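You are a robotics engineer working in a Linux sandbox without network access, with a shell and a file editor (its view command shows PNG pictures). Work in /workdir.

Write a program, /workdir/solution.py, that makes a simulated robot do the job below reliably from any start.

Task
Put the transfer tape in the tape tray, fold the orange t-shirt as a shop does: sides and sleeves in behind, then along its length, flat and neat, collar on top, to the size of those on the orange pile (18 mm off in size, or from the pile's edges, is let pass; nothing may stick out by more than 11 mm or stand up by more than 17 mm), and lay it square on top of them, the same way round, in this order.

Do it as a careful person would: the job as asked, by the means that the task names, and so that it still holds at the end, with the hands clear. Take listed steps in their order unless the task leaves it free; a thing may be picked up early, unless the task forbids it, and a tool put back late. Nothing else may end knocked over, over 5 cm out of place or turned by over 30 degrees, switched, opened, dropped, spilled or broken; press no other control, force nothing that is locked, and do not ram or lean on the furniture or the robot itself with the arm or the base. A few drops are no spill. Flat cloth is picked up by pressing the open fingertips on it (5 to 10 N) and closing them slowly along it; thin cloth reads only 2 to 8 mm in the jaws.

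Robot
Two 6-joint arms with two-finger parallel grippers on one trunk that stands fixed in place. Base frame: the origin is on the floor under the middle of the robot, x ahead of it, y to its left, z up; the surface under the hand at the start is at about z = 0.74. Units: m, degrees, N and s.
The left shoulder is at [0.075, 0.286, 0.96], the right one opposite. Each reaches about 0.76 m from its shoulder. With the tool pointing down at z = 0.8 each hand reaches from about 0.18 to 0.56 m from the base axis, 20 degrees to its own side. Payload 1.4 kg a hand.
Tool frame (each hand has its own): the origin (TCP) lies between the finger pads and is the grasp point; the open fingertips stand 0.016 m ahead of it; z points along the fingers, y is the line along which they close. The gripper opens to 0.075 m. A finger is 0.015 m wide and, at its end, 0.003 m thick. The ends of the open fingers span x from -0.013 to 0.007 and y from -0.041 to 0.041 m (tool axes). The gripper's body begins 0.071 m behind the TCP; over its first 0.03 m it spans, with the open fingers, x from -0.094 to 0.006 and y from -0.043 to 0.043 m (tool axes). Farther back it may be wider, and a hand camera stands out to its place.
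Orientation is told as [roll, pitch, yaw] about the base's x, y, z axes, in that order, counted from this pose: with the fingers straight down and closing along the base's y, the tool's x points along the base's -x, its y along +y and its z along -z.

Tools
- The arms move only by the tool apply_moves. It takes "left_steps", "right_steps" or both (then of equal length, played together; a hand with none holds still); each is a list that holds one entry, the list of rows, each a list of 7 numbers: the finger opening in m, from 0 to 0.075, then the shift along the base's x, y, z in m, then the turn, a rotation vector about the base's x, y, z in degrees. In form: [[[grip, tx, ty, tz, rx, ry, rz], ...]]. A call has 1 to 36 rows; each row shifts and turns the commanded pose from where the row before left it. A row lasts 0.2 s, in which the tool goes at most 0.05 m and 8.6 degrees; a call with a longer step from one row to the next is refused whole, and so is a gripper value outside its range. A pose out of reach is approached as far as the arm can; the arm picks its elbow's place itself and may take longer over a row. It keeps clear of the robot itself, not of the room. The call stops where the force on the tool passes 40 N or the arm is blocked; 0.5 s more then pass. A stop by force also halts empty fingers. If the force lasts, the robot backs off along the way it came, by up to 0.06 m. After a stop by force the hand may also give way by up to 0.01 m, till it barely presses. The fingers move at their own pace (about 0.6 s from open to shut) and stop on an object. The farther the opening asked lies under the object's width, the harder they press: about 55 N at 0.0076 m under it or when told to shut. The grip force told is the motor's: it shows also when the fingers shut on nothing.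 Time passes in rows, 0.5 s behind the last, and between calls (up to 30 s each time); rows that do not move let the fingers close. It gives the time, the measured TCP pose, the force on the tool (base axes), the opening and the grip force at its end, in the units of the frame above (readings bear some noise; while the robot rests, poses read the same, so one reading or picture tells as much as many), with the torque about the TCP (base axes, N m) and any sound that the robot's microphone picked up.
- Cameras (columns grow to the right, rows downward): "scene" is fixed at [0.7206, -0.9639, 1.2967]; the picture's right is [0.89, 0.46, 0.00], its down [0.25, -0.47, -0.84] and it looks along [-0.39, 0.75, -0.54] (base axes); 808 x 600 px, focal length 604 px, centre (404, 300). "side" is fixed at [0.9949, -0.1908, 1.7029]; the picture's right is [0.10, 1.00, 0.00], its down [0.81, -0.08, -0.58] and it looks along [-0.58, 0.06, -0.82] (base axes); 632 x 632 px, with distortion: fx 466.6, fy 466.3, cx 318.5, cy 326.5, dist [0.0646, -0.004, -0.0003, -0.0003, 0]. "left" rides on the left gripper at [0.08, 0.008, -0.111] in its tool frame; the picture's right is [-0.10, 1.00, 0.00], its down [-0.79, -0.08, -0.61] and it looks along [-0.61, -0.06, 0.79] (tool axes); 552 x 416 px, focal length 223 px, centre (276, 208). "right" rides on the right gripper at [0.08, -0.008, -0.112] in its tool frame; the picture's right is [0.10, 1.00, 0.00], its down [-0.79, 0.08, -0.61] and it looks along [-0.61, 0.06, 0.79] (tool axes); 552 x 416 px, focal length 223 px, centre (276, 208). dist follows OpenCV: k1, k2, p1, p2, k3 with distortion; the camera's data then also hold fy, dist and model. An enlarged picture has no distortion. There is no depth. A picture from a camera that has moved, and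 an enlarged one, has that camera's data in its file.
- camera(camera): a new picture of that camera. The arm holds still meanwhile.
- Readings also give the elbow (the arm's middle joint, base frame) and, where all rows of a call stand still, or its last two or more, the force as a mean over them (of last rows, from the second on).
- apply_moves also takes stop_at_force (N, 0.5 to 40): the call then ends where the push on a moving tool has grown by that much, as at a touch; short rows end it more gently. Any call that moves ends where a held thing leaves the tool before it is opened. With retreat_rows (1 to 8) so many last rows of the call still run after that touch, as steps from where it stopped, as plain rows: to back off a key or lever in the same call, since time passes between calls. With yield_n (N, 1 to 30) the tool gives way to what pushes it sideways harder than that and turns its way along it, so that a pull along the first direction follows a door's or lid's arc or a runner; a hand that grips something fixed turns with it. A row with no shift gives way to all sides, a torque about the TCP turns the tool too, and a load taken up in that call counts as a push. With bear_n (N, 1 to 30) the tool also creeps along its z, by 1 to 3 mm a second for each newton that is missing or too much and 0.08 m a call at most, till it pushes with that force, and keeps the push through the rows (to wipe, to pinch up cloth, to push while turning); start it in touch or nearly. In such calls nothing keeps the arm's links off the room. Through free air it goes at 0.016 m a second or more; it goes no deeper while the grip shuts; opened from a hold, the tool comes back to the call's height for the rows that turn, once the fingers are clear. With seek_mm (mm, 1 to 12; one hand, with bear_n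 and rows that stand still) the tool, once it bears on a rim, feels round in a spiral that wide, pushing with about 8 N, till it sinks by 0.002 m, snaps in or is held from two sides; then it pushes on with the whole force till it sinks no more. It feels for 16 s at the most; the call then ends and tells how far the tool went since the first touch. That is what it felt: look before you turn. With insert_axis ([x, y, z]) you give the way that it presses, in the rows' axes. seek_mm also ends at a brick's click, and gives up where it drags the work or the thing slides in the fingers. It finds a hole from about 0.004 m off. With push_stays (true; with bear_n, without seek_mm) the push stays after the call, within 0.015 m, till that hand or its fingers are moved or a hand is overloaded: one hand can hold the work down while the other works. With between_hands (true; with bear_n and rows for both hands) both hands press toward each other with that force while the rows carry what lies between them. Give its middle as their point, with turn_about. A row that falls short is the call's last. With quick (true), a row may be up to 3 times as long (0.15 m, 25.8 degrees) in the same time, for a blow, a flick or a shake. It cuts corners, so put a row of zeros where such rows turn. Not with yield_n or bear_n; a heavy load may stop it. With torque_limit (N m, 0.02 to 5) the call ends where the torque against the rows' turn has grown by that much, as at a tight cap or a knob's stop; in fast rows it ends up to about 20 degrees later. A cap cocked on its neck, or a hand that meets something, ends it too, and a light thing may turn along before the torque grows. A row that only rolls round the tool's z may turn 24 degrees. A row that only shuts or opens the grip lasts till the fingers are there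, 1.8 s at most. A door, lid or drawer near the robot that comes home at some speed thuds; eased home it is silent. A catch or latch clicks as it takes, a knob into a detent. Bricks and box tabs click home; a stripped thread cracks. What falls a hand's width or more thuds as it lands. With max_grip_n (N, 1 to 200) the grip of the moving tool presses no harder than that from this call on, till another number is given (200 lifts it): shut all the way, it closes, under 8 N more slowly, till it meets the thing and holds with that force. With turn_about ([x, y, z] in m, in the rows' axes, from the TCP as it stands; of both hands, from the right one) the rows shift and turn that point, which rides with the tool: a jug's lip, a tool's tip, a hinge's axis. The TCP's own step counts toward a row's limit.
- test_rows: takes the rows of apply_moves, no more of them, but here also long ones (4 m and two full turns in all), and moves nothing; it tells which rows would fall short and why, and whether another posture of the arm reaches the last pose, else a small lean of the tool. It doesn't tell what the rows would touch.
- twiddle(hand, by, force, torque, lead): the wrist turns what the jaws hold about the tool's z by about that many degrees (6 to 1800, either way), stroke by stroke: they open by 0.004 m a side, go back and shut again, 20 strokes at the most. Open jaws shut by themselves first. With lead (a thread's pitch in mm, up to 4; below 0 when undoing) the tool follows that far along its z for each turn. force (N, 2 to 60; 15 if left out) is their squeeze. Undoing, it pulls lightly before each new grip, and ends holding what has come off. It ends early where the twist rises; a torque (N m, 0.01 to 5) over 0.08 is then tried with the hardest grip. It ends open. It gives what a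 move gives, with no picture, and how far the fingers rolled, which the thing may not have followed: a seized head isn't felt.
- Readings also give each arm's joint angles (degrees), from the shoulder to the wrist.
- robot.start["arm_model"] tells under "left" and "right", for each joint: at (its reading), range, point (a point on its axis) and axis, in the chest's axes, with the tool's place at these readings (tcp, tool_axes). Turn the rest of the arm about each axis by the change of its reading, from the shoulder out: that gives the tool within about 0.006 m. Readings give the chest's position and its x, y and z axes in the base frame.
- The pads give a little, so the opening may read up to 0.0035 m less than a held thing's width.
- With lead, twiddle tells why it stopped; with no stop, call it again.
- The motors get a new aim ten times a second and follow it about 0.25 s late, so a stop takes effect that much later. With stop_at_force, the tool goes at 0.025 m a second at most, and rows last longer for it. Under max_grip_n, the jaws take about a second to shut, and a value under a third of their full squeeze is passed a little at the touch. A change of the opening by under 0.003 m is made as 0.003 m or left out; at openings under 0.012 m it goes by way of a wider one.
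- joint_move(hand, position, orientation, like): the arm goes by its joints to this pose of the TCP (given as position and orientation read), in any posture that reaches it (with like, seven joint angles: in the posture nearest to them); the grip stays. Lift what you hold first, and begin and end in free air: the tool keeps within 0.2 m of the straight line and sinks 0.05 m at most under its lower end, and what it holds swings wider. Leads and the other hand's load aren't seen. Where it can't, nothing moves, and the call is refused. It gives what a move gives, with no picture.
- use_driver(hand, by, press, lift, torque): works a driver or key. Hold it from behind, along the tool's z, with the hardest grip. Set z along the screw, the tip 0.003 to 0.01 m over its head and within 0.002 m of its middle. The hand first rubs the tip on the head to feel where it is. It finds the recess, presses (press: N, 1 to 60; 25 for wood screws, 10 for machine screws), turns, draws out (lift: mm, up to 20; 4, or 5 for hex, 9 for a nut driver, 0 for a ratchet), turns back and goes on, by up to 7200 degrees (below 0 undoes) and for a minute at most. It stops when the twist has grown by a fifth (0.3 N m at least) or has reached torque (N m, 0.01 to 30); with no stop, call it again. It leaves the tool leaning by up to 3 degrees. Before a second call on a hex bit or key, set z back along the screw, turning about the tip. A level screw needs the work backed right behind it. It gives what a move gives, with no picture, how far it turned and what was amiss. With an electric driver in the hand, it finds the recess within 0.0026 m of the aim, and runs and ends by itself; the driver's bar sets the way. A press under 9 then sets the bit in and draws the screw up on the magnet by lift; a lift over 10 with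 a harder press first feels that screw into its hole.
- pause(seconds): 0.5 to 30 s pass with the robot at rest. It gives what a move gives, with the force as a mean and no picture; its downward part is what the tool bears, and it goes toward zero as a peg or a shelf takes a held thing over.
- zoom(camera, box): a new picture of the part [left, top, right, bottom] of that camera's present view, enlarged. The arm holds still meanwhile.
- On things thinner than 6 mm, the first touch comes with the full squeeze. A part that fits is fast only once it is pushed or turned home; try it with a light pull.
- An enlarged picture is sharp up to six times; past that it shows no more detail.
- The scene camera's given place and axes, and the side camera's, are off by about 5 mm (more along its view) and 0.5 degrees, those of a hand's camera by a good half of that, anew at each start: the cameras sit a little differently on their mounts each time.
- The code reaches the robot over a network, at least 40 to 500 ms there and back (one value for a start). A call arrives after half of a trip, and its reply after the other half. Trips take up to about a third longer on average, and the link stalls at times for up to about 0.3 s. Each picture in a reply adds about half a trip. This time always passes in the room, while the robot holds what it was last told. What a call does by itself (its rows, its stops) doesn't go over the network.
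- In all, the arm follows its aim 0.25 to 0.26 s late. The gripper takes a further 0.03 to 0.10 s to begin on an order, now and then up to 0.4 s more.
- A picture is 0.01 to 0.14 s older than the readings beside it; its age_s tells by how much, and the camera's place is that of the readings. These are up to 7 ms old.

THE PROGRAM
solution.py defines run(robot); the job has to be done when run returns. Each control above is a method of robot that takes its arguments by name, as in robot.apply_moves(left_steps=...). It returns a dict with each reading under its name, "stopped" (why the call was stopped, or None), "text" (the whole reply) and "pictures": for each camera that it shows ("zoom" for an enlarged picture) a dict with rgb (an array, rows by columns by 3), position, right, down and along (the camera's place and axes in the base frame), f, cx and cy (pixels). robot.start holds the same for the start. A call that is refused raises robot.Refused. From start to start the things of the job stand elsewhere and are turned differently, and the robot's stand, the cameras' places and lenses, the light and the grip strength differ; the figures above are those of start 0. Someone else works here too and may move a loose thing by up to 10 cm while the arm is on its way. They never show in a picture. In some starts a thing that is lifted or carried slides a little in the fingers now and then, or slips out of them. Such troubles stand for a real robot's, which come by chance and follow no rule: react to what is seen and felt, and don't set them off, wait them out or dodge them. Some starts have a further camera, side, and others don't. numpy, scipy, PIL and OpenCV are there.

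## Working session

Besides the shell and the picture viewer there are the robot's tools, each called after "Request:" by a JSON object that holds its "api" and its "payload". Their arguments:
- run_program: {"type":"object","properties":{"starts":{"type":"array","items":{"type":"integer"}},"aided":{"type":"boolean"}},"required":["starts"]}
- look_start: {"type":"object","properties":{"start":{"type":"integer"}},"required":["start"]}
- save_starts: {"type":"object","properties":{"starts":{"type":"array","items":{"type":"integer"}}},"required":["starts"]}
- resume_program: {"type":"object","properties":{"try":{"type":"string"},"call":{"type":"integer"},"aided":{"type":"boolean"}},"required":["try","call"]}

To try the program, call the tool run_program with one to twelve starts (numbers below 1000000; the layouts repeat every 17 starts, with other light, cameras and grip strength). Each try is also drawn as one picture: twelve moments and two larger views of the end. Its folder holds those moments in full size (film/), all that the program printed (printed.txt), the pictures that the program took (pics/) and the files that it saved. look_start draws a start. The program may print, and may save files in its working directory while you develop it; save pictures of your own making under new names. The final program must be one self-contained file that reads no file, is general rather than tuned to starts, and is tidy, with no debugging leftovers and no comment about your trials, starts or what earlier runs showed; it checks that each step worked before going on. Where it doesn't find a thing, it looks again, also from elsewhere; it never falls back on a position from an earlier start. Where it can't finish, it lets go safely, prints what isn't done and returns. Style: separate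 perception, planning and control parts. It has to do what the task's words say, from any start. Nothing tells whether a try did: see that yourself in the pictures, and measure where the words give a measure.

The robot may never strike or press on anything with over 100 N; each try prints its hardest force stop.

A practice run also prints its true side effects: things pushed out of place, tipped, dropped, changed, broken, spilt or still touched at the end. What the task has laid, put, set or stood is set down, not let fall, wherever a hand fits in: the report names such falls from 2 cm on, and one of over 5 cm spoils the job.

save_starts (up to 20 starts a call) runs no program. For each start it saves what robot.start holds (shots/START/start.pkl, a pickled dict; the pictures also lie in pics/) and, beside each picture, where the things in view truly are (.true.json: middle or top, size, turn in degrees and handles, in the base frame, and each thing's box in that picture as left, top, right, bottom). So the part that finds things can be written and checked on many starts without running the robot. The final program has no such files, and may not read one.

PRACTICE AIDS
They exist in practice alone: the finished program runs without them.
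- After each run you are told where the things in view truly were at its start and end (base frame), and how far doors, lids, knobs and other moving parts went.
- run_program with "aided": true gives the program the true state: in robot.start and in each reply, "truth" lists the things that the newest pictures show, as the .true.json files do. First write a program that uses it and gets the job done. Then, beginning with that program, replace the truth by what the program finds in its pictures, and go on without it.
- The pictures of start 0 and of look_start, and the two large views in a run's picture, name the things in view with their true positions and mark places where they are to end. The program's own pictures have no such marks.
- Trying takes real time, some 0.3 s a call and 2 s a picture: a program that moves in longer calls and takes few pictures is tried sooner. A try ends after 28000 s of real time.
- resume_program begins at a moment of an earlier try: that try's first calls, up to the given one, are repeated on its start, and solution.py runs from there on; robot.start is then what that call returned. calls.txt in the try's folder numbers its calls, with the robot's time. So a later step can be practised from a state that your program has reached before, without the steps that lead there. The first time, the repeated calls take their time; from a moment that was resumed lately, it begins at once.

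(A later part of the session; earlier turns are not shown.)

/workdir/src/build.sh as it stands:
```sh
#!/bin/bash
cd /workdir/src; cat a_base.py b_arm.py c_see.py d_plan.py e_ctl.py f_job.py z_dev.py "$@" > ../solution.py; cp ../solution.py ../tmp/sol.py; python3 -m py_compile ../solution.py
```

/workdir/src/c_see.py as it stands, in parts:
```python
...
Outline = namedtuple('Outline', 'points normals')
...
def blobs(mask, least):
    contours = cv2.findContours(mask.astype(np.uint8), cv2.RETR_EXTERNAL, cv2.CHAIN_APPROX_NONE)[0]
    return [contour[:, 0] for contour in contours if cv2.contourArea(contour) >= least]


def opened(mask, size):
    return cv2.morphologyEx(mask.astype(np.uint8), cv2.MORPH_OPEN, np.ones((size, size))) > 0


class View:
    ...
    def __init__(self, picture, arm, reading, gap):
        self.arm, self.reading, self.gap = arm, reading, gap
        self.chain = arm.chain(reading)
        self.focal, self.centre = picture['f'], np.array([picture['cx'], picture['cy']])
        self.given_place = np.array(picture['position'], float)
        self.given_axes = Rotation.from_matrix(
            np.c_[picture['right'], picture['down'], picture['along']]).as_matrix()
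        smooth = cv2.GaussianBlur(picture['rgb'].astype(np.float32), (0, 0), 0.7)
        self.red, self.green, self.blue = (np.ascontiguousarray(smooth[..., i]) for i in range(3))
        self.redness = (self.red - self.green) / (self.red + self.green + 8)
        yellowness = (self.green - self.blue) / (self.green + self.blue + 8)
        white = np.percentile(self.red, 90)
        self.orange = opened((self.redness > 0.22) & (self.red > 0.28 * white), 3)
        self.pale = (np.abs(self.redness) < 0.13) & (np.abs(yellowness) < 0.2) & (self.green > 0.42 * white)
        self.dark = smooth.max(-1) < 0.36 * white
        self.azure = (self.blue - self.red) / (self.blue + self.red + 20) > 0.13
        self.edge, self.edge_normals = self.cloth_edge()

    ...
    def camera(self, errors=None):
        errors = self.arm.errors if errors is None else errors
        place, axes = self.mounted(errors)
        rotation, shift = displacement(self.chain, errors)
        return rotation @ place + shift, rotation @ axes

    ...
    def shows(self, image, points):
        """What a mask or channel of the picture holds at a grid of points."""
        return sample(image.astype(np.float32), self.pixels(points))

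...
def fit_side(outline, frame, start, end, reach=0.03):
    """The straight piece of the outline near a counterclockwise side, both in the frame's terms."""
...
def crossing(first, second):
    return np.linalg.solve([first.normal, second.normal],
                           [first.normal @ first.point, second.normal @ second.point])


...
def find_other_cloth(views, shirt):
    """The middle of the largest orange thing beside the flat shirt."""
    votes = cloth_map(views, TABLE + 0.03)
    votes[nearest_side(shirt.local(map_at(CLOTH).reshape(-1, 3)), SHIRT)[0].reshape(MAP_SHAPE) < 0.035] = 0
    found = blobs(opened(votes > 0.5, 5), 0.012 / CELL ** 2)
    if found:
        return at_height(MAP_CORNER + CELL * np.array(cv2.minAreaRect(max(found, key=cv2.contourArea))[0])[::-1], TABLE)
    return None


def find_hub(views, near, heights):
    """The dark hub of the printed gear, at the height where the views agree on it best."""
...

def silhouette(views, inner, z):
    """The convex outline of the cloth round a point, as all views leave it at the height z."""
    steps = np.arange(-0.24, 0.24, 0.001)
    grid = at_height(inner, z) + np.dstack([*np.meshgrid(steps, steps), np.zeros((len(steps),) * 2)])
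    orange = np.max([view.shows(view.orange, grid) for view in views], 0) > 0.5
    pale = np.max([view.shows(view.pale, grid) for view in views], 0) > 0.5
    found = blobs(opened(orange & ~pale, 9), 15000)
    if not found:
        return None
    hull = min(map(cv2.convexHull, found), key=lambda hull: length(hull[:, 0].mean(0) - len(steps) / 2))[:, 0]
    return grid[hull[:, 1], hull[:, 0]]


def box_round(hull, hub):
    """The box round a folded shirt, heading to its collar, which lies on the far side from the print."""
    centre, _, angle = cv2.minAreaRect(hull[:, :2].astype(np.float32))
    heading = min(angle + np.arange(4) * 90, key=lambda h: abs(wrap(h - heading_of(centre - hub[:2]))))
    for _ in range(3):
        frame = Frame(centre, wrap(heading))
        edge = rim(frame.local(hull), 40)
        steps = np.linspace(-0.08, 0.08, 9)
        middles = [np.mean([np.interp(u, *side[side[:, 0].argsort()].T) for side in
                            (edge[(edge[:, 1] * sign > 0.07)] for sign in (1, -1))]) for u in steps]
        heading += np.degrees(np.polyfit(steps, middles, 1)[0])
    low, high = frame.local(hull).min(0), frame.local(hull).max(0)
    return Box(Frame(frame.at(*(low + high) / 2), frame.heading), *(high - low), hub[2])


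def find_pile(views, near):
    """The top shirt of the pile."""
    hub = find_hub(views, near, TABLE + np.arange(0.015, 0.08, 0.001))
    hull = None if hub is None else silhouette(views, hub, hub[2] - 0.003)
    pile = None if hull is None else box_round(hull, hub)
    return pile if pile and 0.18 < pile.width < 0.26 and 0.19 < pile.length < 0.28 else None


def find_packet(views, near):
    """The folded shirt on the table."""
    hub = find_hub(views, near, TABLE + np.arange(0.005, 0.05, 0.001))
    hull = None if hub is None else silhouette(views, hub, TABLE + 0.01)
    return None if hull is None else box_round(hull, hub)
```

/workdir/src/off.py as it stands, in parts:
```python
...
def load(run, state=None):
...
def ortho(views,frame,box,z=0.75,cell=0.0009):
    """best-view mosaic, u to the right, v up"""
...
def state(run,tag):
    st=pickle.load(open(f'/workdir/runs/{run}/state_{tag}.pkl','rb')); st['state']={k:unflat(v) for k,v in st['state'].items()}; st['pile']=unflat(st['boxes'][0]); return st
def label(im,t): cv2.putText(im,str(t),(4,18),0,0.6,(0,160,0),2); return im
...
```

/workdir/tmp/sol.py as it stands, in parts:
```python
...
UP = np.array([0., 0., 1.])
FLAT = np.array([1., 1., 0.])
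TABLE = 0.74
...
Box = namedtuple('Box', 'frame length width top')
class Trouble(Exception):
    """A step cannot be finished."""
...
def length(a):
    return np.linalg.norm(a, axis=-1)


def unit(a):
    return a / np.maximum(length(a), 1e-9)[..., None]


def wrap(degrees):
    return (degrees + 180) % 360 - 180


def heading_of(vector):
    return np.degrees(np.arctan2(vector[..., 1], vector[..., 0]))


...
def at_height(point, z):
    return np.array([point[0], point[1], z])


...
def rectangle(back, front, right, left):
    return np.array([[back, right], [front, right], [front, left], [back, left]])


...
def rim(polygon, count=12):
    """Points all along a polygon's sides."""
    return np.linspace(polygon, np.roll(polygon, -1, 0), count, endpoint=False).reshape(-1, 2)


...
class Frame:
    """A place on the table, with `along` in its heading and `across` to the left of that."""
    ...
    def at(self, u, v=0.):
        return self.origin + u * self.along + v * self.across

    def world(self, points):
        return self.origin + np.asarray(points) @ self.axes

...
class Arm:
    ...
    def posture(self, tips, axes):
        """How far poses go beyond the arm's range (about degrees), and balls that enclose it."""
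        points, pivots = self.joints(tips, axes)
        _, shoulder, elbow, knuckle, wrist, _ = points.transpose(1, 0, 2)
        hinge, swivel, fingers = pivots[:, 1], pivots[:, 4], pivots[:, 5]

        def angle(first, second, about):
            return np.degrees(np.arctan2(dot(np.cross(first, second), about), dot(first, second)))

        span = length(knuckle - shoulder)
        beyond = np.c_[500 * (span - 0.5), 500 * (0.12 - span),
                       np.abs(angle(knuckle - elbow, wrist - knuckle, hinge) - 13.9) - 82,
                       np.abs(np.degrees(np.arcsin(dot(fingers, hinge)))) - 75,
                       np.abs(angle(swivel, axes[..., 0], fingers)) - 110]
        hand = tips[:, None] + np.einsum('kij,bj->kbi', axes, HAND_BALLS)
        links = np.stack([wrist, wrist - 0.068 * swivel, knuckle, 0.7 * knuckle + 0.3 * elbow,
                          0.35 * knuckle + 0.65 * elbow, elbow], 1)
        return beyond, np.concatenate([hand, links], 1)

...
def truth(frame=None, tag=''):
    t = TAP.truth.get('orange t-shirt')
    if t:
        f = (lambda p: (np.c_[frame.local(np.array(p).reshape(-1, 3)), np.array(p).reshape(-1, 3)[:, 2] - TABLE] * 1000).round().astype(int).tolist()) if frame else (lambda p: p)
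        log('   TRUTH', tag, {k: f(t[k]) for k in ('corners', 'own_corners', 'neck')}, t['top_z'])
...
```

View /workdir/tmp/m.png

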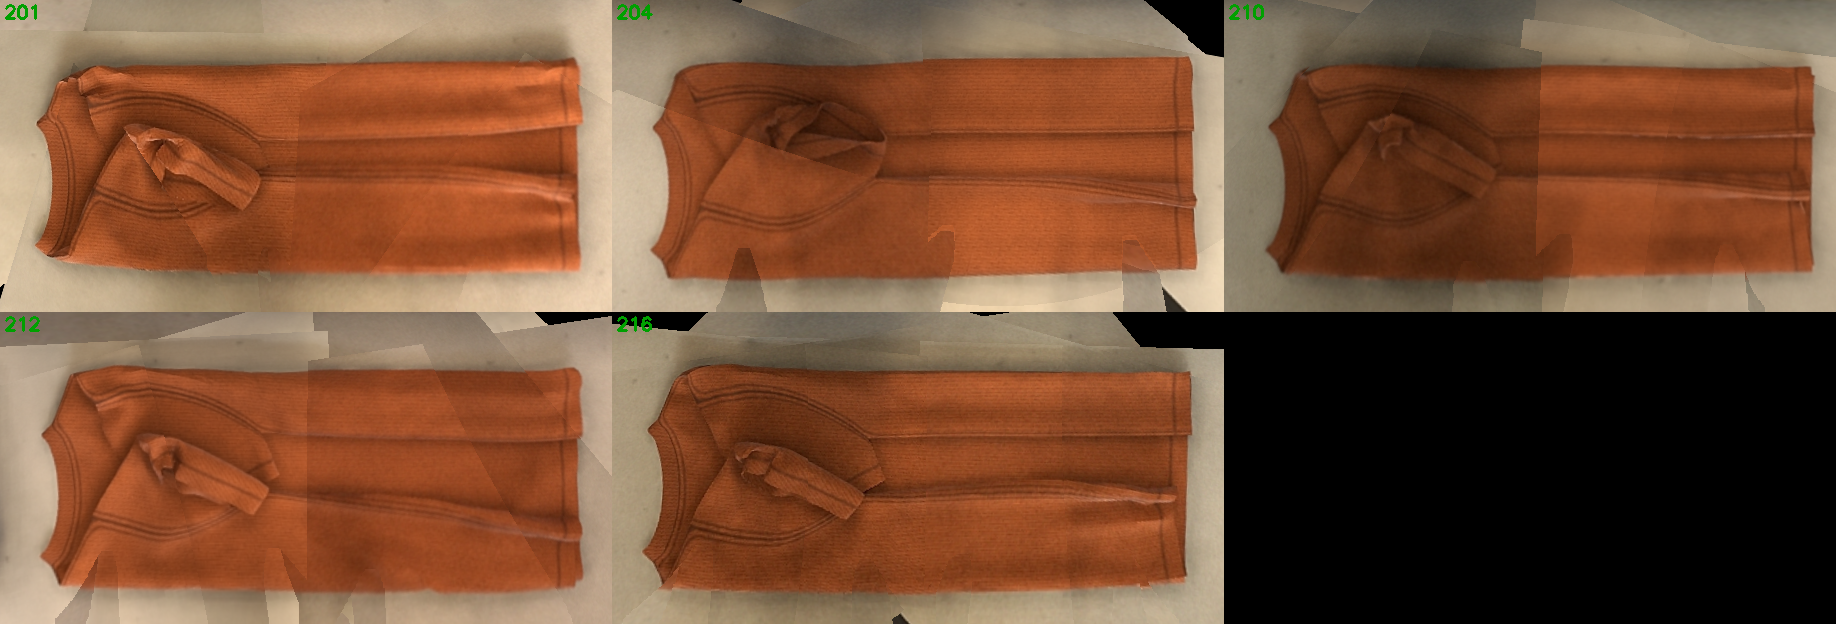

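```bash
cd /workdir/runs; for r in 027_start*; do echo $r; grep -A1 '^strip' $r/log.txt | grep -E 'TRUTH' | head -1| cut -c10-230; grep '^strip' $r/log.txt | head -1; done; cat ../tmp/t4.py | head -30; cat 027_start302/printed.txt | head -20; python3 - <<'E'
import json,glob
f=glob.glob('/workdir/shots/0/pics/*side*.true.json')[0]; print(open(f).read()[:2500])
E
```

```text
027_start300
 {'corners': [[-4, -87, 3], [466, -64, 7], [470, 91, 12], [21, 85, 11]], 'own_corners': [[471, 35, 16], [452, -44, 21], [81, 17, 28], [104, -64, 5]], 'neck': [[1, -17, 2]]} 0.776
strip [ 0.2938 -0.2038  0.742 ] 91.18304113590708 width 0.1835 taper -0.3
027_start301
 {'corners': [[2, -89, 3], [474, -87, 7], [477, 105, 2], [22, 101, 18]], 'own_corners': [[480, 48, 13], [455, -27, 22], [88, 26, 28], [95, -44, 6]], 'neck': [[5, 3, 2]]} 0.771
strip [ 0.3261 -0.2472  0.742 ] 92.66484374690862 width 0.2154 taper -2.4
027_start302
 {'corners': [[12, -98, 10], [481, -92, 2], [475, 105, 2], [18, 92, 14]], 'own_corners': [[475, 37, 9], [471, -34, 17], [89, 5, 26], [93, -46, 5]], 'neck': [[5, -1, 2]]} 0.773
strip [ 0.3248 -0.251   0.742 ] 94.04648928567627 width 0.2137 taper -2.3
027_start303
 {'corners': [[11, -105, 11], [477, -91, 6], [477, 98, 11], [12, 98, 9]], 'own_corners': [[480, 31, 11], [468, -25, 23], [98, 6, 14], [93, -50, 6]], 'neck': [[2, 3, 2]]} 0.772
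strip [ 0.318  -0.1018  0.742 ] 91.9365772049162 width 0.2092 taper -2.9
027_start304
 {'corners': [[8, -105, 6], [477, -90, 5], [476, 98, 2], [15, 97, 11]], 'own_corners': [[477, 31, 17], [466, -30, 19], [83, 26, 18], [91, -50, 5]], 'neck': [[1, -6, 2]]} 0.777
strip [ 0.3097 -0.2444  0.742 ] 90.51846584617363 width 0.2111 taper -2.4
027_start305
027_start306
 {'corners': [[4, -93, 6], [479, -67, 12], [479, 90, 2], [20, 87, 18]], 'own_corners': [[476, 24, 9], [466, -43, 17], [104, 52, 27], [95, -54, 6]], 'neck': [[4, -12, 2]]} 0.771
strip [ 0.3102 -0.3284  0.742 ] 91.51045904180918 width 0.2013 taper -2.5
027_start307
 {'corners': [[14, -107, 8], [483, -87, 11], [477, 104, 11], [17, 100, 7]], 'own_corners': [[479, 37, 13], [475, -33, 20], [102, 42, 16], [95, -44, 6]], 'neck': [[5, -4, 2]]} 0.764
strip [ 0.3222 -0.2788  0.742 ] 92.72145155624071 width 0.2178 taper -1.4
027_start308
 {'corners': [[4, -94, 4], [481, -101, 3], [478, 104, 7], [19, 96, 14]], 'own_corners': [[478, 42, 18], [476, -33, 17], [108, 44, 16], [98, -54, 5]], 'neck': [[3, -11, 2]]} 0.768
strip [ 0.3012 -0.3038  0.742 ] 89.25955063460339 width 0.2089 taper 0.4
027_start309
 {'corners': [[2, -90, 7], [478, -97, 6], [478, 92, 12], [11, 86, 9]], 'own_corners': [[478, 24, 13], [471, -26, 26], [80, 13, 14], [103, -55, 12]], 'neck': [[2, -9, 2]]} 0.767
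strip [ 0.2933 -0.202   0.742 ] 92.76682470376193 width 0.1978 taper -1.0
027_start310
027_start311
 {'corners': [[5, -91, 4], [476, -88, 12], [477, 104, 12], [12, 92, 16]], 'own_corners': [[478, 36, 12], [465, -39, 17], [119, 33, 17], [92, -52, 5]], 'neck': [[1, -9, 2]]} 0.785
strip [ 0.311  -0.2212  0.742 ] 90.74851591171506 width 0.2103 taper 0.8
import sys; sys.path.insert(0,'/workdir/src')
from off import *
import json
np.set_printoptions(precision=3,linewidth=250)
def layout(k):
    T={}
    for f in sorted(glob.glob(f'/workdir/shots/{k}/pics/*.true.json')):
        j=json.load(open(f)); j=j if isinstance(j,list) else j.get('things',j)
        for t in j:
            if 'centre' in t and not (t['name'].startswith('folded') and t['centre'][2]<0.76): T[t['name']]=t
    P=Planner({h:Arm(np.array([0.06,0.3*SIDE[h],0.96])) for h in HANDS})
    t=T['folded orange t-shirt']; P.pile=Box(Frame(t['centre'],t['yaw']+90),0.229,0.208,0.776)
    P.tray=Box(Frame(T['tape tray']['centre'],90),0.13,0.118,0.768)
    return P,true_shirt(T['orange t-shirt']),at_height(T['transfer tape']['centre'],TABLE)
if __name__=='__main__':
  for k in range(17):
    P,sh,tape=layout(k); t0=time.time()
    g=P.roll_grips('right',[tape,HANDOVER]); g2=P.roll_grips('left',[HANDOVER,P.tray.frame.origin+0.003*UP]); g0=P.roll_grips('left',[tape,P.tray.frame.origin])
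    d=lambda g:g and [(round(np.degrees(np.arccos(-p[1][2,2]))),round(heading_of(p[1][:,1])-90)) for p in g]
    paths,e=P.spin(sh); a=P.last; fr=Frame(Frame(e.at(.23),92).at(-.23),92)
    paths,laid=P.flip(fr,0.106); b=P.last
    fold=Frame(laid.at(0.25,0.106),90); P.fold_over(fold,{'left':laid.at(0.468,-0.168),'right':laid.at(0.108,-0.26)},0.212); c=P.last
    print(k,d(g),d(g2),g0 and 'LEFT','y0 %.2f yc %.2f crowd %.1f'%(sh.at(.23)[1],e.at(.23)[1],P.crowding([e],SHIRT)),*['%.1f %s'%(x[0],x[1].astype(int)) for x in (a,b,c)],'%.1fs'%(time.time()-t0))
{"time_s": 0.0, "things": [{"name": "transfer tape", "centre": [0.602, -0.542, 0.75], "size": [0.052, 0.049, 0.02], "yaw": -166.0, "tilt": 0, "foot_top_z": [0.74, 0.76], "box": [116, 439, 146, 468]}, {"name": "tape tray", "top": [0.5, 0.3, 0.744], "size": [0.116, 0.096], "yaw": -90.0}, {"name": "orange t-shirt", "centre": [0.42, -0.09, 0.742], "corners": [[0.691, -0.255, 0.742], [0.667, 0.109, 0.743], [0.276, 0.176, 0.743], [0.311, -0.372, 0.743]], "top_z": 0.748, "own_corners": [[0.691, -0.255, 0.742], [0.667, 0.109, 0.743], [0.276, 0.176, 0.743], [0.311, -0.372, 0.743]], "lies_open": 1.0, "neck": [0.196, -0.104, 0.742], "box": [217, 284, 446, 483]}, {"name": "folded orange t-shirt", "centre": [0.277, -0.566, 0.771], "size": [0.215, 0.244, 0.021], "yaw": -91.0, "tilt": 0, "foot_top_z": [0.761, 0.781], "box": [85, 285, 180, 366]}, {"name": "folded orange t-shirt", "centre": [0.275, -0.576, 0.75], "size": [0.215, 0.244, 0.021], "yaw": -94.0, "tilt": 0, "foot_top_z": [0.738, 0.762], "box": [86, 291, 181, 367]}, {"name": "tape tray", "centre": [0.5, 0.3, 0.754], "size": [0.13, 0.11, 0.028], "yaw": -90.0, "tilt": 0, "foot_top_z": [0.74, 0.768], "box": [475, 350, 549, 401]}]}
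```

```bash
cd /workdir/src; grep -n "radius = " ../runs/024_start201/solution.py; grep -h '^strip' ../runs/024_start*/log.txt | cut -c50-250; cp -r /workdir/src /workdir/src_027
python3 - <<'E'
import re
def sub(f,a,b):
    s=open(f).read(); assert s.count(a)==1,(f,a,s.count(a)); open(f,'w').write(s.replace(a,b))
def between(f,a,b,new):
    s=open(f).read(); i=s.index(a); j=s.index(b,i) if b else len(s); open(f,'w').write(s[:i]+new+s[j:])

sub('b_arm.py',"np.abs(angle(knuckle - elbow, wrist - knuckle, hinge) - 13.9) - 82,","np.abs(angle(knuckle - elbow, wrist - knuckle, hinge) - 13.9 - self.errors[3]) - 82,")

between('c_see.py','def silhouette(',None,'''def silhouette(views, inner, z):
    """The outline of the piece of cloth round a point, as all views leave it at the height z."""
    steps = np.arange(-0.3, 0.3, 0.001)
    grid = at_height(inner, z) + np.dstack([*np.meshgrid(steps, steps), np.zeros((len(steps),) * 2)])
    cloth = bare = np.zeros(grid.shape[:2], bool)
    for view in views:
        place = view.camera()[0]
        steep = length((grid - place) * FLAT) < 1.3 * (place[2] - z)
        orange = cv2.morphologyEx(view.shows(view.orange, grid), cv2.MORPH_CLOSE, np.ones((17, 17))) > 0.5
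        cloth, bare = cloth | orange, bare | (steep & ~orange & (view.shows(view.bright, grid) > 0.5))
    found = [blob for blob in blobs(opened(cloth & ~bare, 5), 15000)
             if cv2.pointPolygonTest(cv2.convexHull(blob), (len(steps) // 2,) * 2, False) > 0]
    if not found:
        raise Trouble('the cloth is not where it should be')
    columns, rows = found[0].T
    points = grid[rows, columns]
    normals = unit(np.cross(UP, np.roll(points, -4, 0) - np.roll(points, 4, 0)))
    sure = cv2.dilate(bare.astype(np.uint8), np.ones((7, 7)))[rows, columns] > 0
    return Outline(points[sure], normals[sure])


def edge_before(outline, frame, v):
    """How far along a frame the cloth begins at a distance v across it."""
    local = frame.local(outline.points)
    near = (np.abs(local[:, 1] - v) < 0.005) & (outline.normals @ frame.along < -0.3)
    if near.sum() < 4:
        raise Trouble('an edge of the cloth is not in view')
    return np.median(local[near, 0])


def box_round(outline, frame, top):
    """The box round a folded shirt that lies roughly in the frame, turned as its sides are."""
    for reach in (0.05, 0.02):
        low, high = frame.local(outline.points).min(0), frame.local(outline.points).max(0)
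        left = fit_side(outline, frame, (high[0] - 0.04, high[1]), (low[0] + 0.03, high[1]), reach)
        right = fit_side(outline, frame, (low[0] + 0.03, low[1]), (high[0] - 0.04, low[1]), reach)
        middle = (low[0] + high[0]) / 2, (left.point[1] + right.point[1]) / 2
        frame = Frame(frame.at(*middle), frame.heading + heading_of(left.normal - right.normal) - 90)
    back, front = edge_before(outline, frame, 0), frame.local(outline.points)[:, 0].max()
    return Box(Frame(frame.at((back + front) / 2), frame.heading), front - back, left.point[1] - right.point[1], top)


def find_pile(views, near):
    """The top shirt of the pile; its collar lies on the far side from the print."""
    hub = find_hub(views, near, TABLE + np.arange(0.015, 0.08, 0.001))
    outline = silhouette(views, hub, hub[2] - 0.003)
    centre, _, angle = cv2.minAreaRect(outline.points[:, :2].astype(np.float32))
    heading = min(wrap(angle + np.arange(4) * 90), key=lambda h: abs(wrap(h - heading_of(centre - hub[:2]))))
    pile = box_round(outline, Frame(centre, heading), hub[2])
    if not (0.18 < pile.width < 0.26 and 0.19 < pile.length < 0.28):
        raise Trouble('the pile cannot be measured')
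    return pile


def find_packet(views, expected):
    """The folded shirt on the table, and the right end of its fold."""
    outline = silhouette(views, expected.origin, TABLE + 0.008)
    packet = box_round(outline, expected, TABLE + 0.025)
    back, half = -packet.length / 2, packet.width / 2
    fold = fit_side(outline, packet.frame, (back, 0), (back, 0.01 - half))
    right = fit_side(outline, packet.frame, (back + 0.01, -half), (0, -half))
    return packet, crossing(fold, right)
''')
sub('c_see.py',"""        return None
    places = np.array""","""        raise Trouble('the print is not to be seen')
    places = np.array""")
sub('c_see.py',"        self.dark = smooth","        self.bright = (self.redness < 0.22) & (self.green > 0.42 * white)\n        self.dark = smooth")
E
cat a_base.py b_arm.py c_see.py d_plan.py e_ctl.py f_job.py z_dev.py > ../tmp/sol.py
cat > ../tmp/v3.py <<'E'
import sys; sys.path.insert(0,'/workdir/src')
from off import *
ims=[]
def draw(im,fr,box,cell,pts,col):
    for p in fr.local(pts): cv2.circle(im,(int((p[0]-box[0])/cell),int((box[3]-p[1])/cell)),1,col,-1)
for k in range(300,312):
    run='027_start%d'%k
    arms,views=load(run,'survey'); st=state(run,'survey'); c=st['calls']; P=st['pile']
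    vs=[v for v in views if v.call<=c][-3:]; t=vs[-1].truth['folded orange t-shirt']; T=Frame(t['centre'],t['yaw']+90)
    t0=time.time(); Q=find_pile(vs,P.frame.origin)
    print(k,'old',(1000*T.local(P.frame.origin)).round(),'%.1f'%(P.frame.heading-T.heading),np.round(P[1:],3),'new',(1000*T.local(Q.frame.origin)).round(),'%.1f'%(Q.frame.heading-T.heading),np.round(Q[1:],3),'%.1f'%(time.time()-t0))
    if k in (300,302):
        box=(-0.17,0.17,-0.17,0.17); cell=0.0008; im=ortho(vs,T,box,Q.top,cell); draw(im,T,box,cell,silhouette(vs,P.frame.origin,Q.top-0.003).points,(255,0,0)); draw(im,T,box,cell,T.world(rim(rectangle(-.122,.122,-.1075,.1075),30)),(0,255,0)); ims.append(im)
for k in (300,302,309):
    run='027_start%d'%k
    arms,views=load(run)
    for tag in ('fold_in_half','bring_to_pile'):
        st=state(run,tag); c=st['calls']; fr=st['state']['shirt']
        vs=[v for v in views if c<v.call][:3]
        box=(-0.17,0.17,-0.17,0.17); cell=0.0008; im=ortho(vs,fr,box,0.755,cell)
        try:
            draw(im,fr,box,cell,silhouette(vs,fr.origin,0.748).points,(255,0,0))
            B,corner=find_packet(vs,fr); print(k,tag,B.frame.heading-fr.heading,B[1:],corner)
            draw(im,fr,box,cell,B.frame.world(rim(rectangle(-1,1,-1,1)*[B.length/2,B.width/2],30)),(0,255,0)); draw(im,fr,box,cell,B.frame.world(corner+np.random.randn(20,2)*.001),(0,255,255))
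        except Trouble as e: print(k,tag,e)
        ims.append(label(im,k))
grid(ims,4)
E
python3 ../tmp/v3.py
```

```text
762:            radius = -fold.local(start)[1] - width - 0.0075
 Line(point=array([0.25  , 0.0983]), normal=array([0.0243, 0.9997])) Line(point=array([ 0.25  , -0.0928]), normal=array([-0.0373, -0.9993]))
 Line(point=array([0.25  , 0.0998]), normal=array([0.0029, 1.    ])) Line(point=array([ 0.25  , -0.0972]), normal=array([ 0.0004, -1.    ]))
 Line(point=array([0.25  , 0.1027]), normal=array([-0.0015,  1.    ])) Line(point=array([ 0.25, -0.09]), normal=array([ 0.0172, -0.9999]))
 Line(point=array([0.25  , 0.1019]), normal=array([0.0017, 1.    ])) Line(point=array([ 0.25  , -0.1003]), normal=array([-0.0061, -1.    ]))
 Line(point=array([0.25 , 0.102]), normal=array([0.0133, 0.9999])) Line(point=array([ 0.25  , -0.0999]), normal=array([ 0.0093, -1.    ]))
300 old [-3. -1.] 0.4 [0.23  0.207 0.773] new [ 8. -2.] 0.8 [0.206 0.2   0.773] 0.2
301 old [ 2. -5.] 0.4 [0.224 0.21  0.771] new [10. -5.] 0.6 [0.209 0.204 0.771] 0.1
302 old [-6. -5.] -0.1 [0.231 0.207 0.776] new [ 7. -6.] -0.1 [0.203 0.198 0.776] 0.1Traceback (most recent call last):
  File "/workdir/src/../tmp/v3.py", line 10, in <module>
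    t0=time.time(); Q=find_pile(vs,P.frame.origin)
                      ~~~~~~~~~^^^^^^^^^^^^^^^^^^^
  File "/workdir/tmp/sol.py", line 590, in find_pile
    pile = box_round(outline, Frame(centre, heading), hub[2])
  File "/workdir/tmp/sol.py", line 577, in box_round
    right = fit_side(outline, frame, (low[0] + 0.03, low[1]), (high[0] - 0.04, low[1]), reach)
  File "/workdir/tmp/sol.py", line 447, in fit_side
    raise Trouble('an edge of the cloth is not where it should be')
sol.Trouble: an edge of the cloth is not where it should be
```

View /workdir/tmp/m.png

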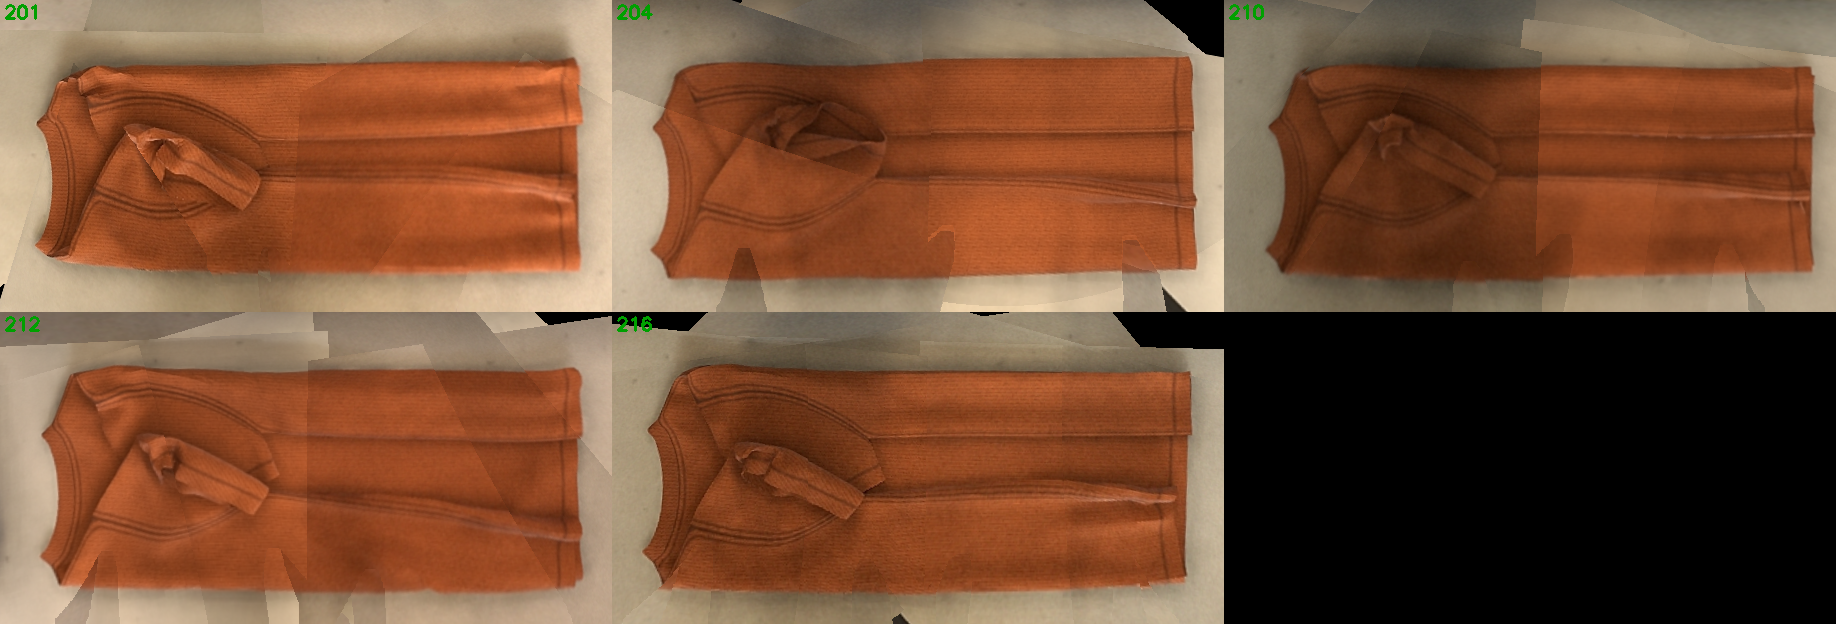

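```bash
cd /workdir/src; python3 - <<'E'
s=open('../tmp/v3.py').read()
s=s.replace("for k in range(300,312):","for k in (300,302,303,306,309,311):").replace("t0=time.time(); Q=find_pile(vs,P.frame.origin)","t0=time.time(); Q=P").replace("if k in (300,302):","if 1:")
open('../tmp/v3.py','w').write(s)
E
python3 ../tmp/v3.py
```

```text
300 old [-3. -1.] 0.4 [0.23  0.207 0.773] new [-3. -1.] 0.4 [0.23  0.207 0.773] 0.0
302 old [-6. -5.] -0.1 [0.231 0.207 0.776] new [-6. -5.] -0.1 [0.231 0.207 0.776] 0.0
303 old [-3. -0.] -0.3 [0.229 0.208 0.773] new [-3. -0.] -0.3 [0.229 0.208 0.773] 0.0
306 old [-5. -4.] -0.0 [0.231 0.207 0.777] new [-5. -4.] -0.0 [0.231 0.207 0.777] 0.0
309 old [ 1. -2.] 0.2 [0.218 0.207 0.773] new [ 1. -2.] 0.2 [0.218 0.207 0.773] 0.0
311 old [-3. -0.] -0.1 [0.231 0.208 0.774] new [-3. -0.] -0.1 [0.231 0.208 0.774] 0.0
300 fold_in_half an edge of the cloth is not where it should be
300 bring_to_pile 10.350181359989904 (np.float64(0.18790121613646182), np.float64(0.1812664733236507), 0.765) [-0.0694 -0.0908]
302 fold_in_half -2.115575992148166 (np.float64(0.2523152177277883), np.float64(0.23264189767696417), 0.765) [-0.1093 -0.1268]
302 bring_to_pile 6.644785789870582 (np.float64(0.24916112289410072), np.float64(0.23075768474559655), 0.765) [-0.1097 -0.1242]
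309 fold_in_half 7.834094157370714 (np.float64(0.22985046502708498), np.float64(0.2011296698605567), 0.765) [-0.1004 -0.1042]
309 bring_to_pile 12.852529258210382 (np.float64(0.21396526871424237), np.float64(0.21411271099767443), 0.765) [-0.1037 -0.11  ]
```

View /workdir/tmp/m.png

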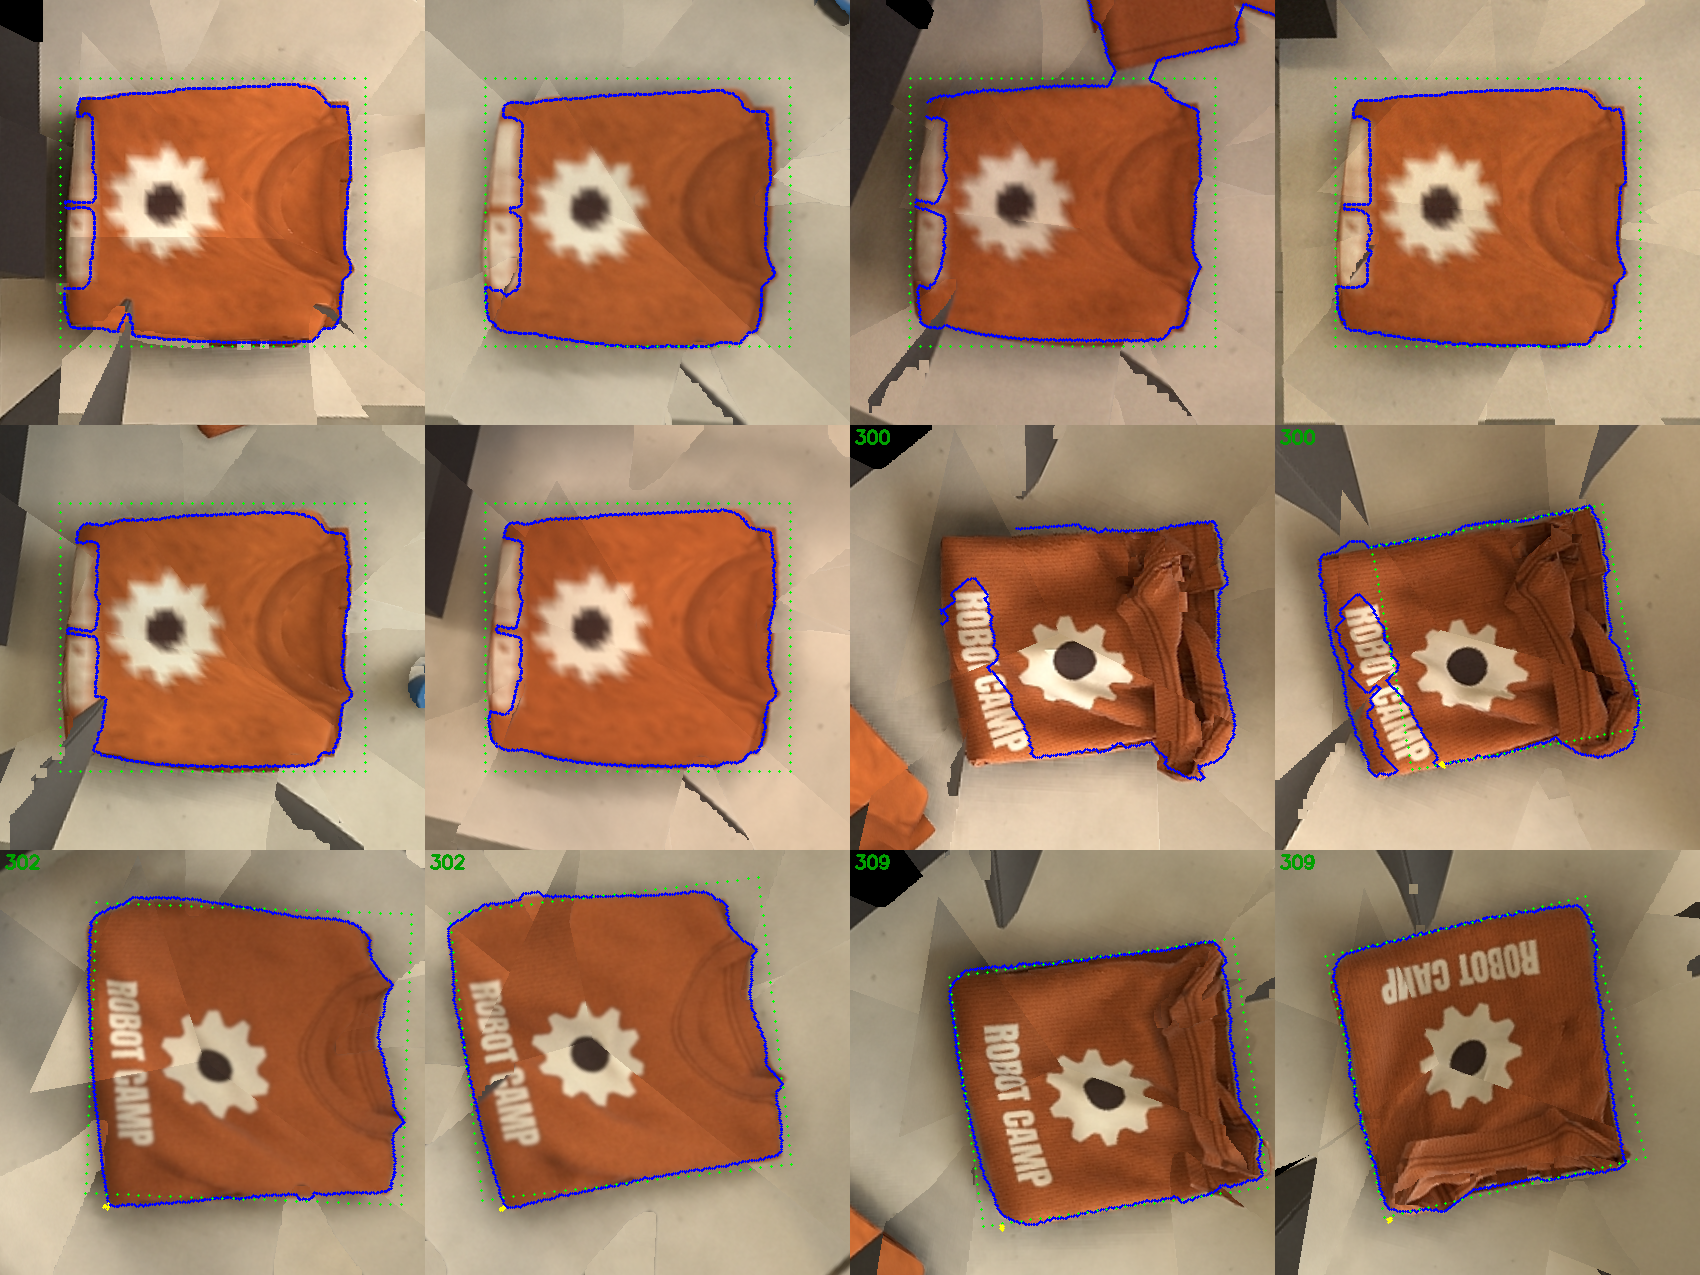

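```bash
cd /workdir/src; cat > ed.py <<'E'
def sub(f,a,b):
    s=open(f).read(); assert s.count(a)==1,(f,a,s.count(a)); open(f,'w').write(s.replace(a,b))
def between(f,a,b,new):
    s=open(f).read(); i=s.index(a); j=s.index(b,i) if b else len(s); open(f,'w').write(s[:i]+new+s[j:])
E
python3 - <<'E'
from ed import *
sub('c_see.py',"        self.bright = (self.redness < 0.22) & (self.green > 0.42 * white)\n","")
between('c_see.py','def silhouette(',None,'''def silhouette(views, inner, z):
    """The outline of the piece of cloth round a point, as all views leave it at the height z."""
    steps = np.arange(-0.3, 0.3, 0.001)
    grid = at_height(inner, z) + np.dstack([*np.meshgrid(steps, steps), np.zeros((len(steps),) * 2)])

    def piece(mask):
        return next((blob for blob in blobs(mask, 10000)
                     if cv2.pointPolygonTest(cv2.convexHull(blob), (len(steps) // 2,) * 2, False) > 0), None)

    cloth = bare = np.zeros(grid.shape[:2], bool)
    for view in views:
        place = view.camera()[0]
        orange, within = view.shows(view.orange, grid) > 0.5, np.zeros(cloth.shape, np.uint8)
        blob = piece(orange)
        if blob is not None and cv2.contourArea(blob) > 0.75 * cv2.contourArea(cv2.convexHull(blob)):
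            within = cv2.erode(cv2.fillPoly(within, [cv2.convexHull(blob)], 1), np.ones((13, 13)))
        steep = length((grid - place) * FLAT) < 1.3 * (place[2] - z)
        pale = view.shows(view.pale, grid) > 0.5
        cloth, bare = cloth | orange | (pale & (within > 0)), bare | (steep & pale & (within == 0))
    blob = piece(opened(cloth & ~bare, 7))
    if blob is None:
        raise Trouble('the cloth is not where it should be')
    columns, rows = blob.T
    points = grid[rows, columns]
    normals = unit(np.cross(UP, np.roll(points, -4, 0) - np.roll(points, 4, 0)))
    sure = cv2.dilate(bare.astype(np.uint8), np.ones((9, 9)))[rows, columns] > 0
    return Outline(points[sure], normals[sure])


def edge_before(outline, frame, v):
    """How far along a frame the cloth begins at a distance v across it."""
    local = frame.local(outline.points)
    near = (np.abs(local[:, 1] - v) < 0.005) & (outline.normals @ frame.along < -0.3)
    if near.sum() < 4:
        raise Trouble('an edge of the cloth is not in view')
    return np.median(local[near, 0])


def box_round(outline, collar, top):
    """The box round a folded shirt whose collar lies roughly in the given heading."""
    hull = outline.points[cv2.convexHull(outline.points[:, :2].astype(np.float32), returnPoints=False)[:, 0]]
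    centre, _, angle = cv2.minAreaRect(hull[:, :2].astype(np.float32))
    heading = min(angle + np.arange(4) * 90, key=lambda heading: abs(wrap(heading - collar)))
    steps = np.linspace(-0.07, 0.07, 9)
    for _ in range(3):
        frame = Frame(centre, wrap(heading))
        edge = rim(frame.local(hull), 40)
        edge = edge[edge[:, 0].argsort()]
        sides = [np.interp(steps, *edge[edge[:, 1] * sign > 0.05].T) for sign in (1, -1)]
        heading += np.degrees(np.polyfit(steps, np.mean(sides, 0), 1)[0])
    low, high = frame.local(hull).min(0), frame.local(hull).max(0)
    box = Box(Frame(frame.at(*(low + high) / 2), frame.heading), *(high - low), top)
    if not (0.17 < box.width < 0.27 and 0.19 < box.length < 0.29):
        raise Trouble('the cloth has not the size of a folded shirt')
    return box


def find_pile(views, near):
    """The top shirt of the pile; its collar lies on the far side from the print."""
    hub = find_hub(views, near, TABLE + np.arange(0.015, 0.08, 0.001))
    outline = silhouette(views, hub, hub[2] - 0.003)
    centre = cv2.minAreaRect(outline.points[:, :2].astype(np.float32))[0]
    return box_round(outline, heading_of(centre - hub[:2]), hub[2])


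def find_packet(views, expected):
    """The folded shirt on the table, and the right end of its fold."""
    outline = silhouette(views, expected.origin, TABLE + 0.008)
    packet = box_round(outline, expected.heading, TABLE + 0.025)
    back, half = -packet.length / 2, packet.width / 2
    fold = fit_side(outline, packet.frame, (back, 0), (back, 0.02 - half), 0.04)
    right = fit_side(outline, packet.frame, (back + 0.02, -half), (0, -half))
    return packet, crossing(fold, right)
''')
s=open('../tmp/v3.py').read()
s=s.replace("for k in (300,302,303,306,309,311):","for k in range(300,312):").replace("t0=time.time(); Q=P","t0=time.time(); Q=find_pile(vs,P.frame.origin)").replace("if 1:","if k in (303,309):")
open('../tmp/v3.py','w').write(s)
E
cat a_base.py b_arm.py c_see.py d_plan.py e_ctl.py f_job.py z_dev.py > ../tmp/sol.py; python3 ../tmp/v3.py
```

```text
300 old [-3. -1.] 0.4 [0.23  0.207 0.773] new [-3. -1.] 0.6 [0.23  0.207 0.773] 0.2
301 old [ 2. -5.] 0.4 [0.224 0.21  0.771] new [ 2. -5.] 0.4 [0.225 0.21  0.771] 0.2
302 old [-6. -5.] -0.1 [0.231 0.207 0.776] new [-6. -5.] -0.0 [0.231 0.207 0.776] 0.1
303 old [-3. -0.] -0.3 [0.229 0.208 0.773] new [-3. -0.] 0.3 [0.23  0.208 0.773] 0.1
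304 old [-4. -4.] 0.5 [0.232 0.208 0.775] new [-4. -4.] 0.6 [0.232 0.208 0.775] 0.1
305 old [-3. -3.] 0.0 [0.233 0.211 0.77 ] new [-3. -4.] 0.1 [0.233 0.211 0.77 ] 0.1
306 old [-5. -4.] -0.0 [0.231 0.207 0.777] new [-5. -4.] -0.1 [0.231 0.207 0.777] 0.1
307 old [-2. -5.] -0.1 [0.234 0.211 0.773] new [-2. -5.] -0.0 [0.234 0.211 0.773] 0.1
308 old [-3. -5.] 1.1 [0.23  0.208 0.774] new [-3. -5.] 1.1 [0.23  0.208 0.774] 0.1
309 old [ 1. -2.] 0.2 [0.218 0.207 0.773] new [ 1. -2.] 0.3 [0.22  0.207 0.773] 0.1
310 old [-8. -3.] 0.0 [0.23  0.206 0.775] new [-8. -3.] 0.1 [0.231 0.206 0.775] 0.1
311 old [-3. -0.] -0.1 [0.231 0.208 0.774] new [-3. -0.] 0.0 [0.231 0.208 0.774] 0.1
300 fold_in_half -1.3224482479745916 (np.float64(0.23922145472772627), np.float64(0.20906030531994454), 0.765) [-0.1001 -0.0972]
300 bring_to_pile 6.967214147054392 (np.float64(0.2429009849082645), np.float64(0.20291488072042468), 0.765) [-0.1008 -0.0958]
302 fold_in_half -2.3025679351545136 (np.float64(0.2586252662026627), np.float64(0.25068430138868614), 0.765) [-0.1068 -0.1261]
302 bring_to_pile 6.224318964403494 (np.float64(0.25718366354851624), np.float64(0.25133456731802645), 0.765) [-0.1069 -0.1259]
309 fold_in_half 8.069758923680183 (np.float64(0.23175598624903718), np.float64(0.21075727255111498), 0.765) [-0.1002 -0.1049]
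309 bring_to_pile 12.979666956590904 (np.float64(0.21706172087321313), np.float64(0.2232107075387308), 0.765) [-0.1026 -0.1116]
```

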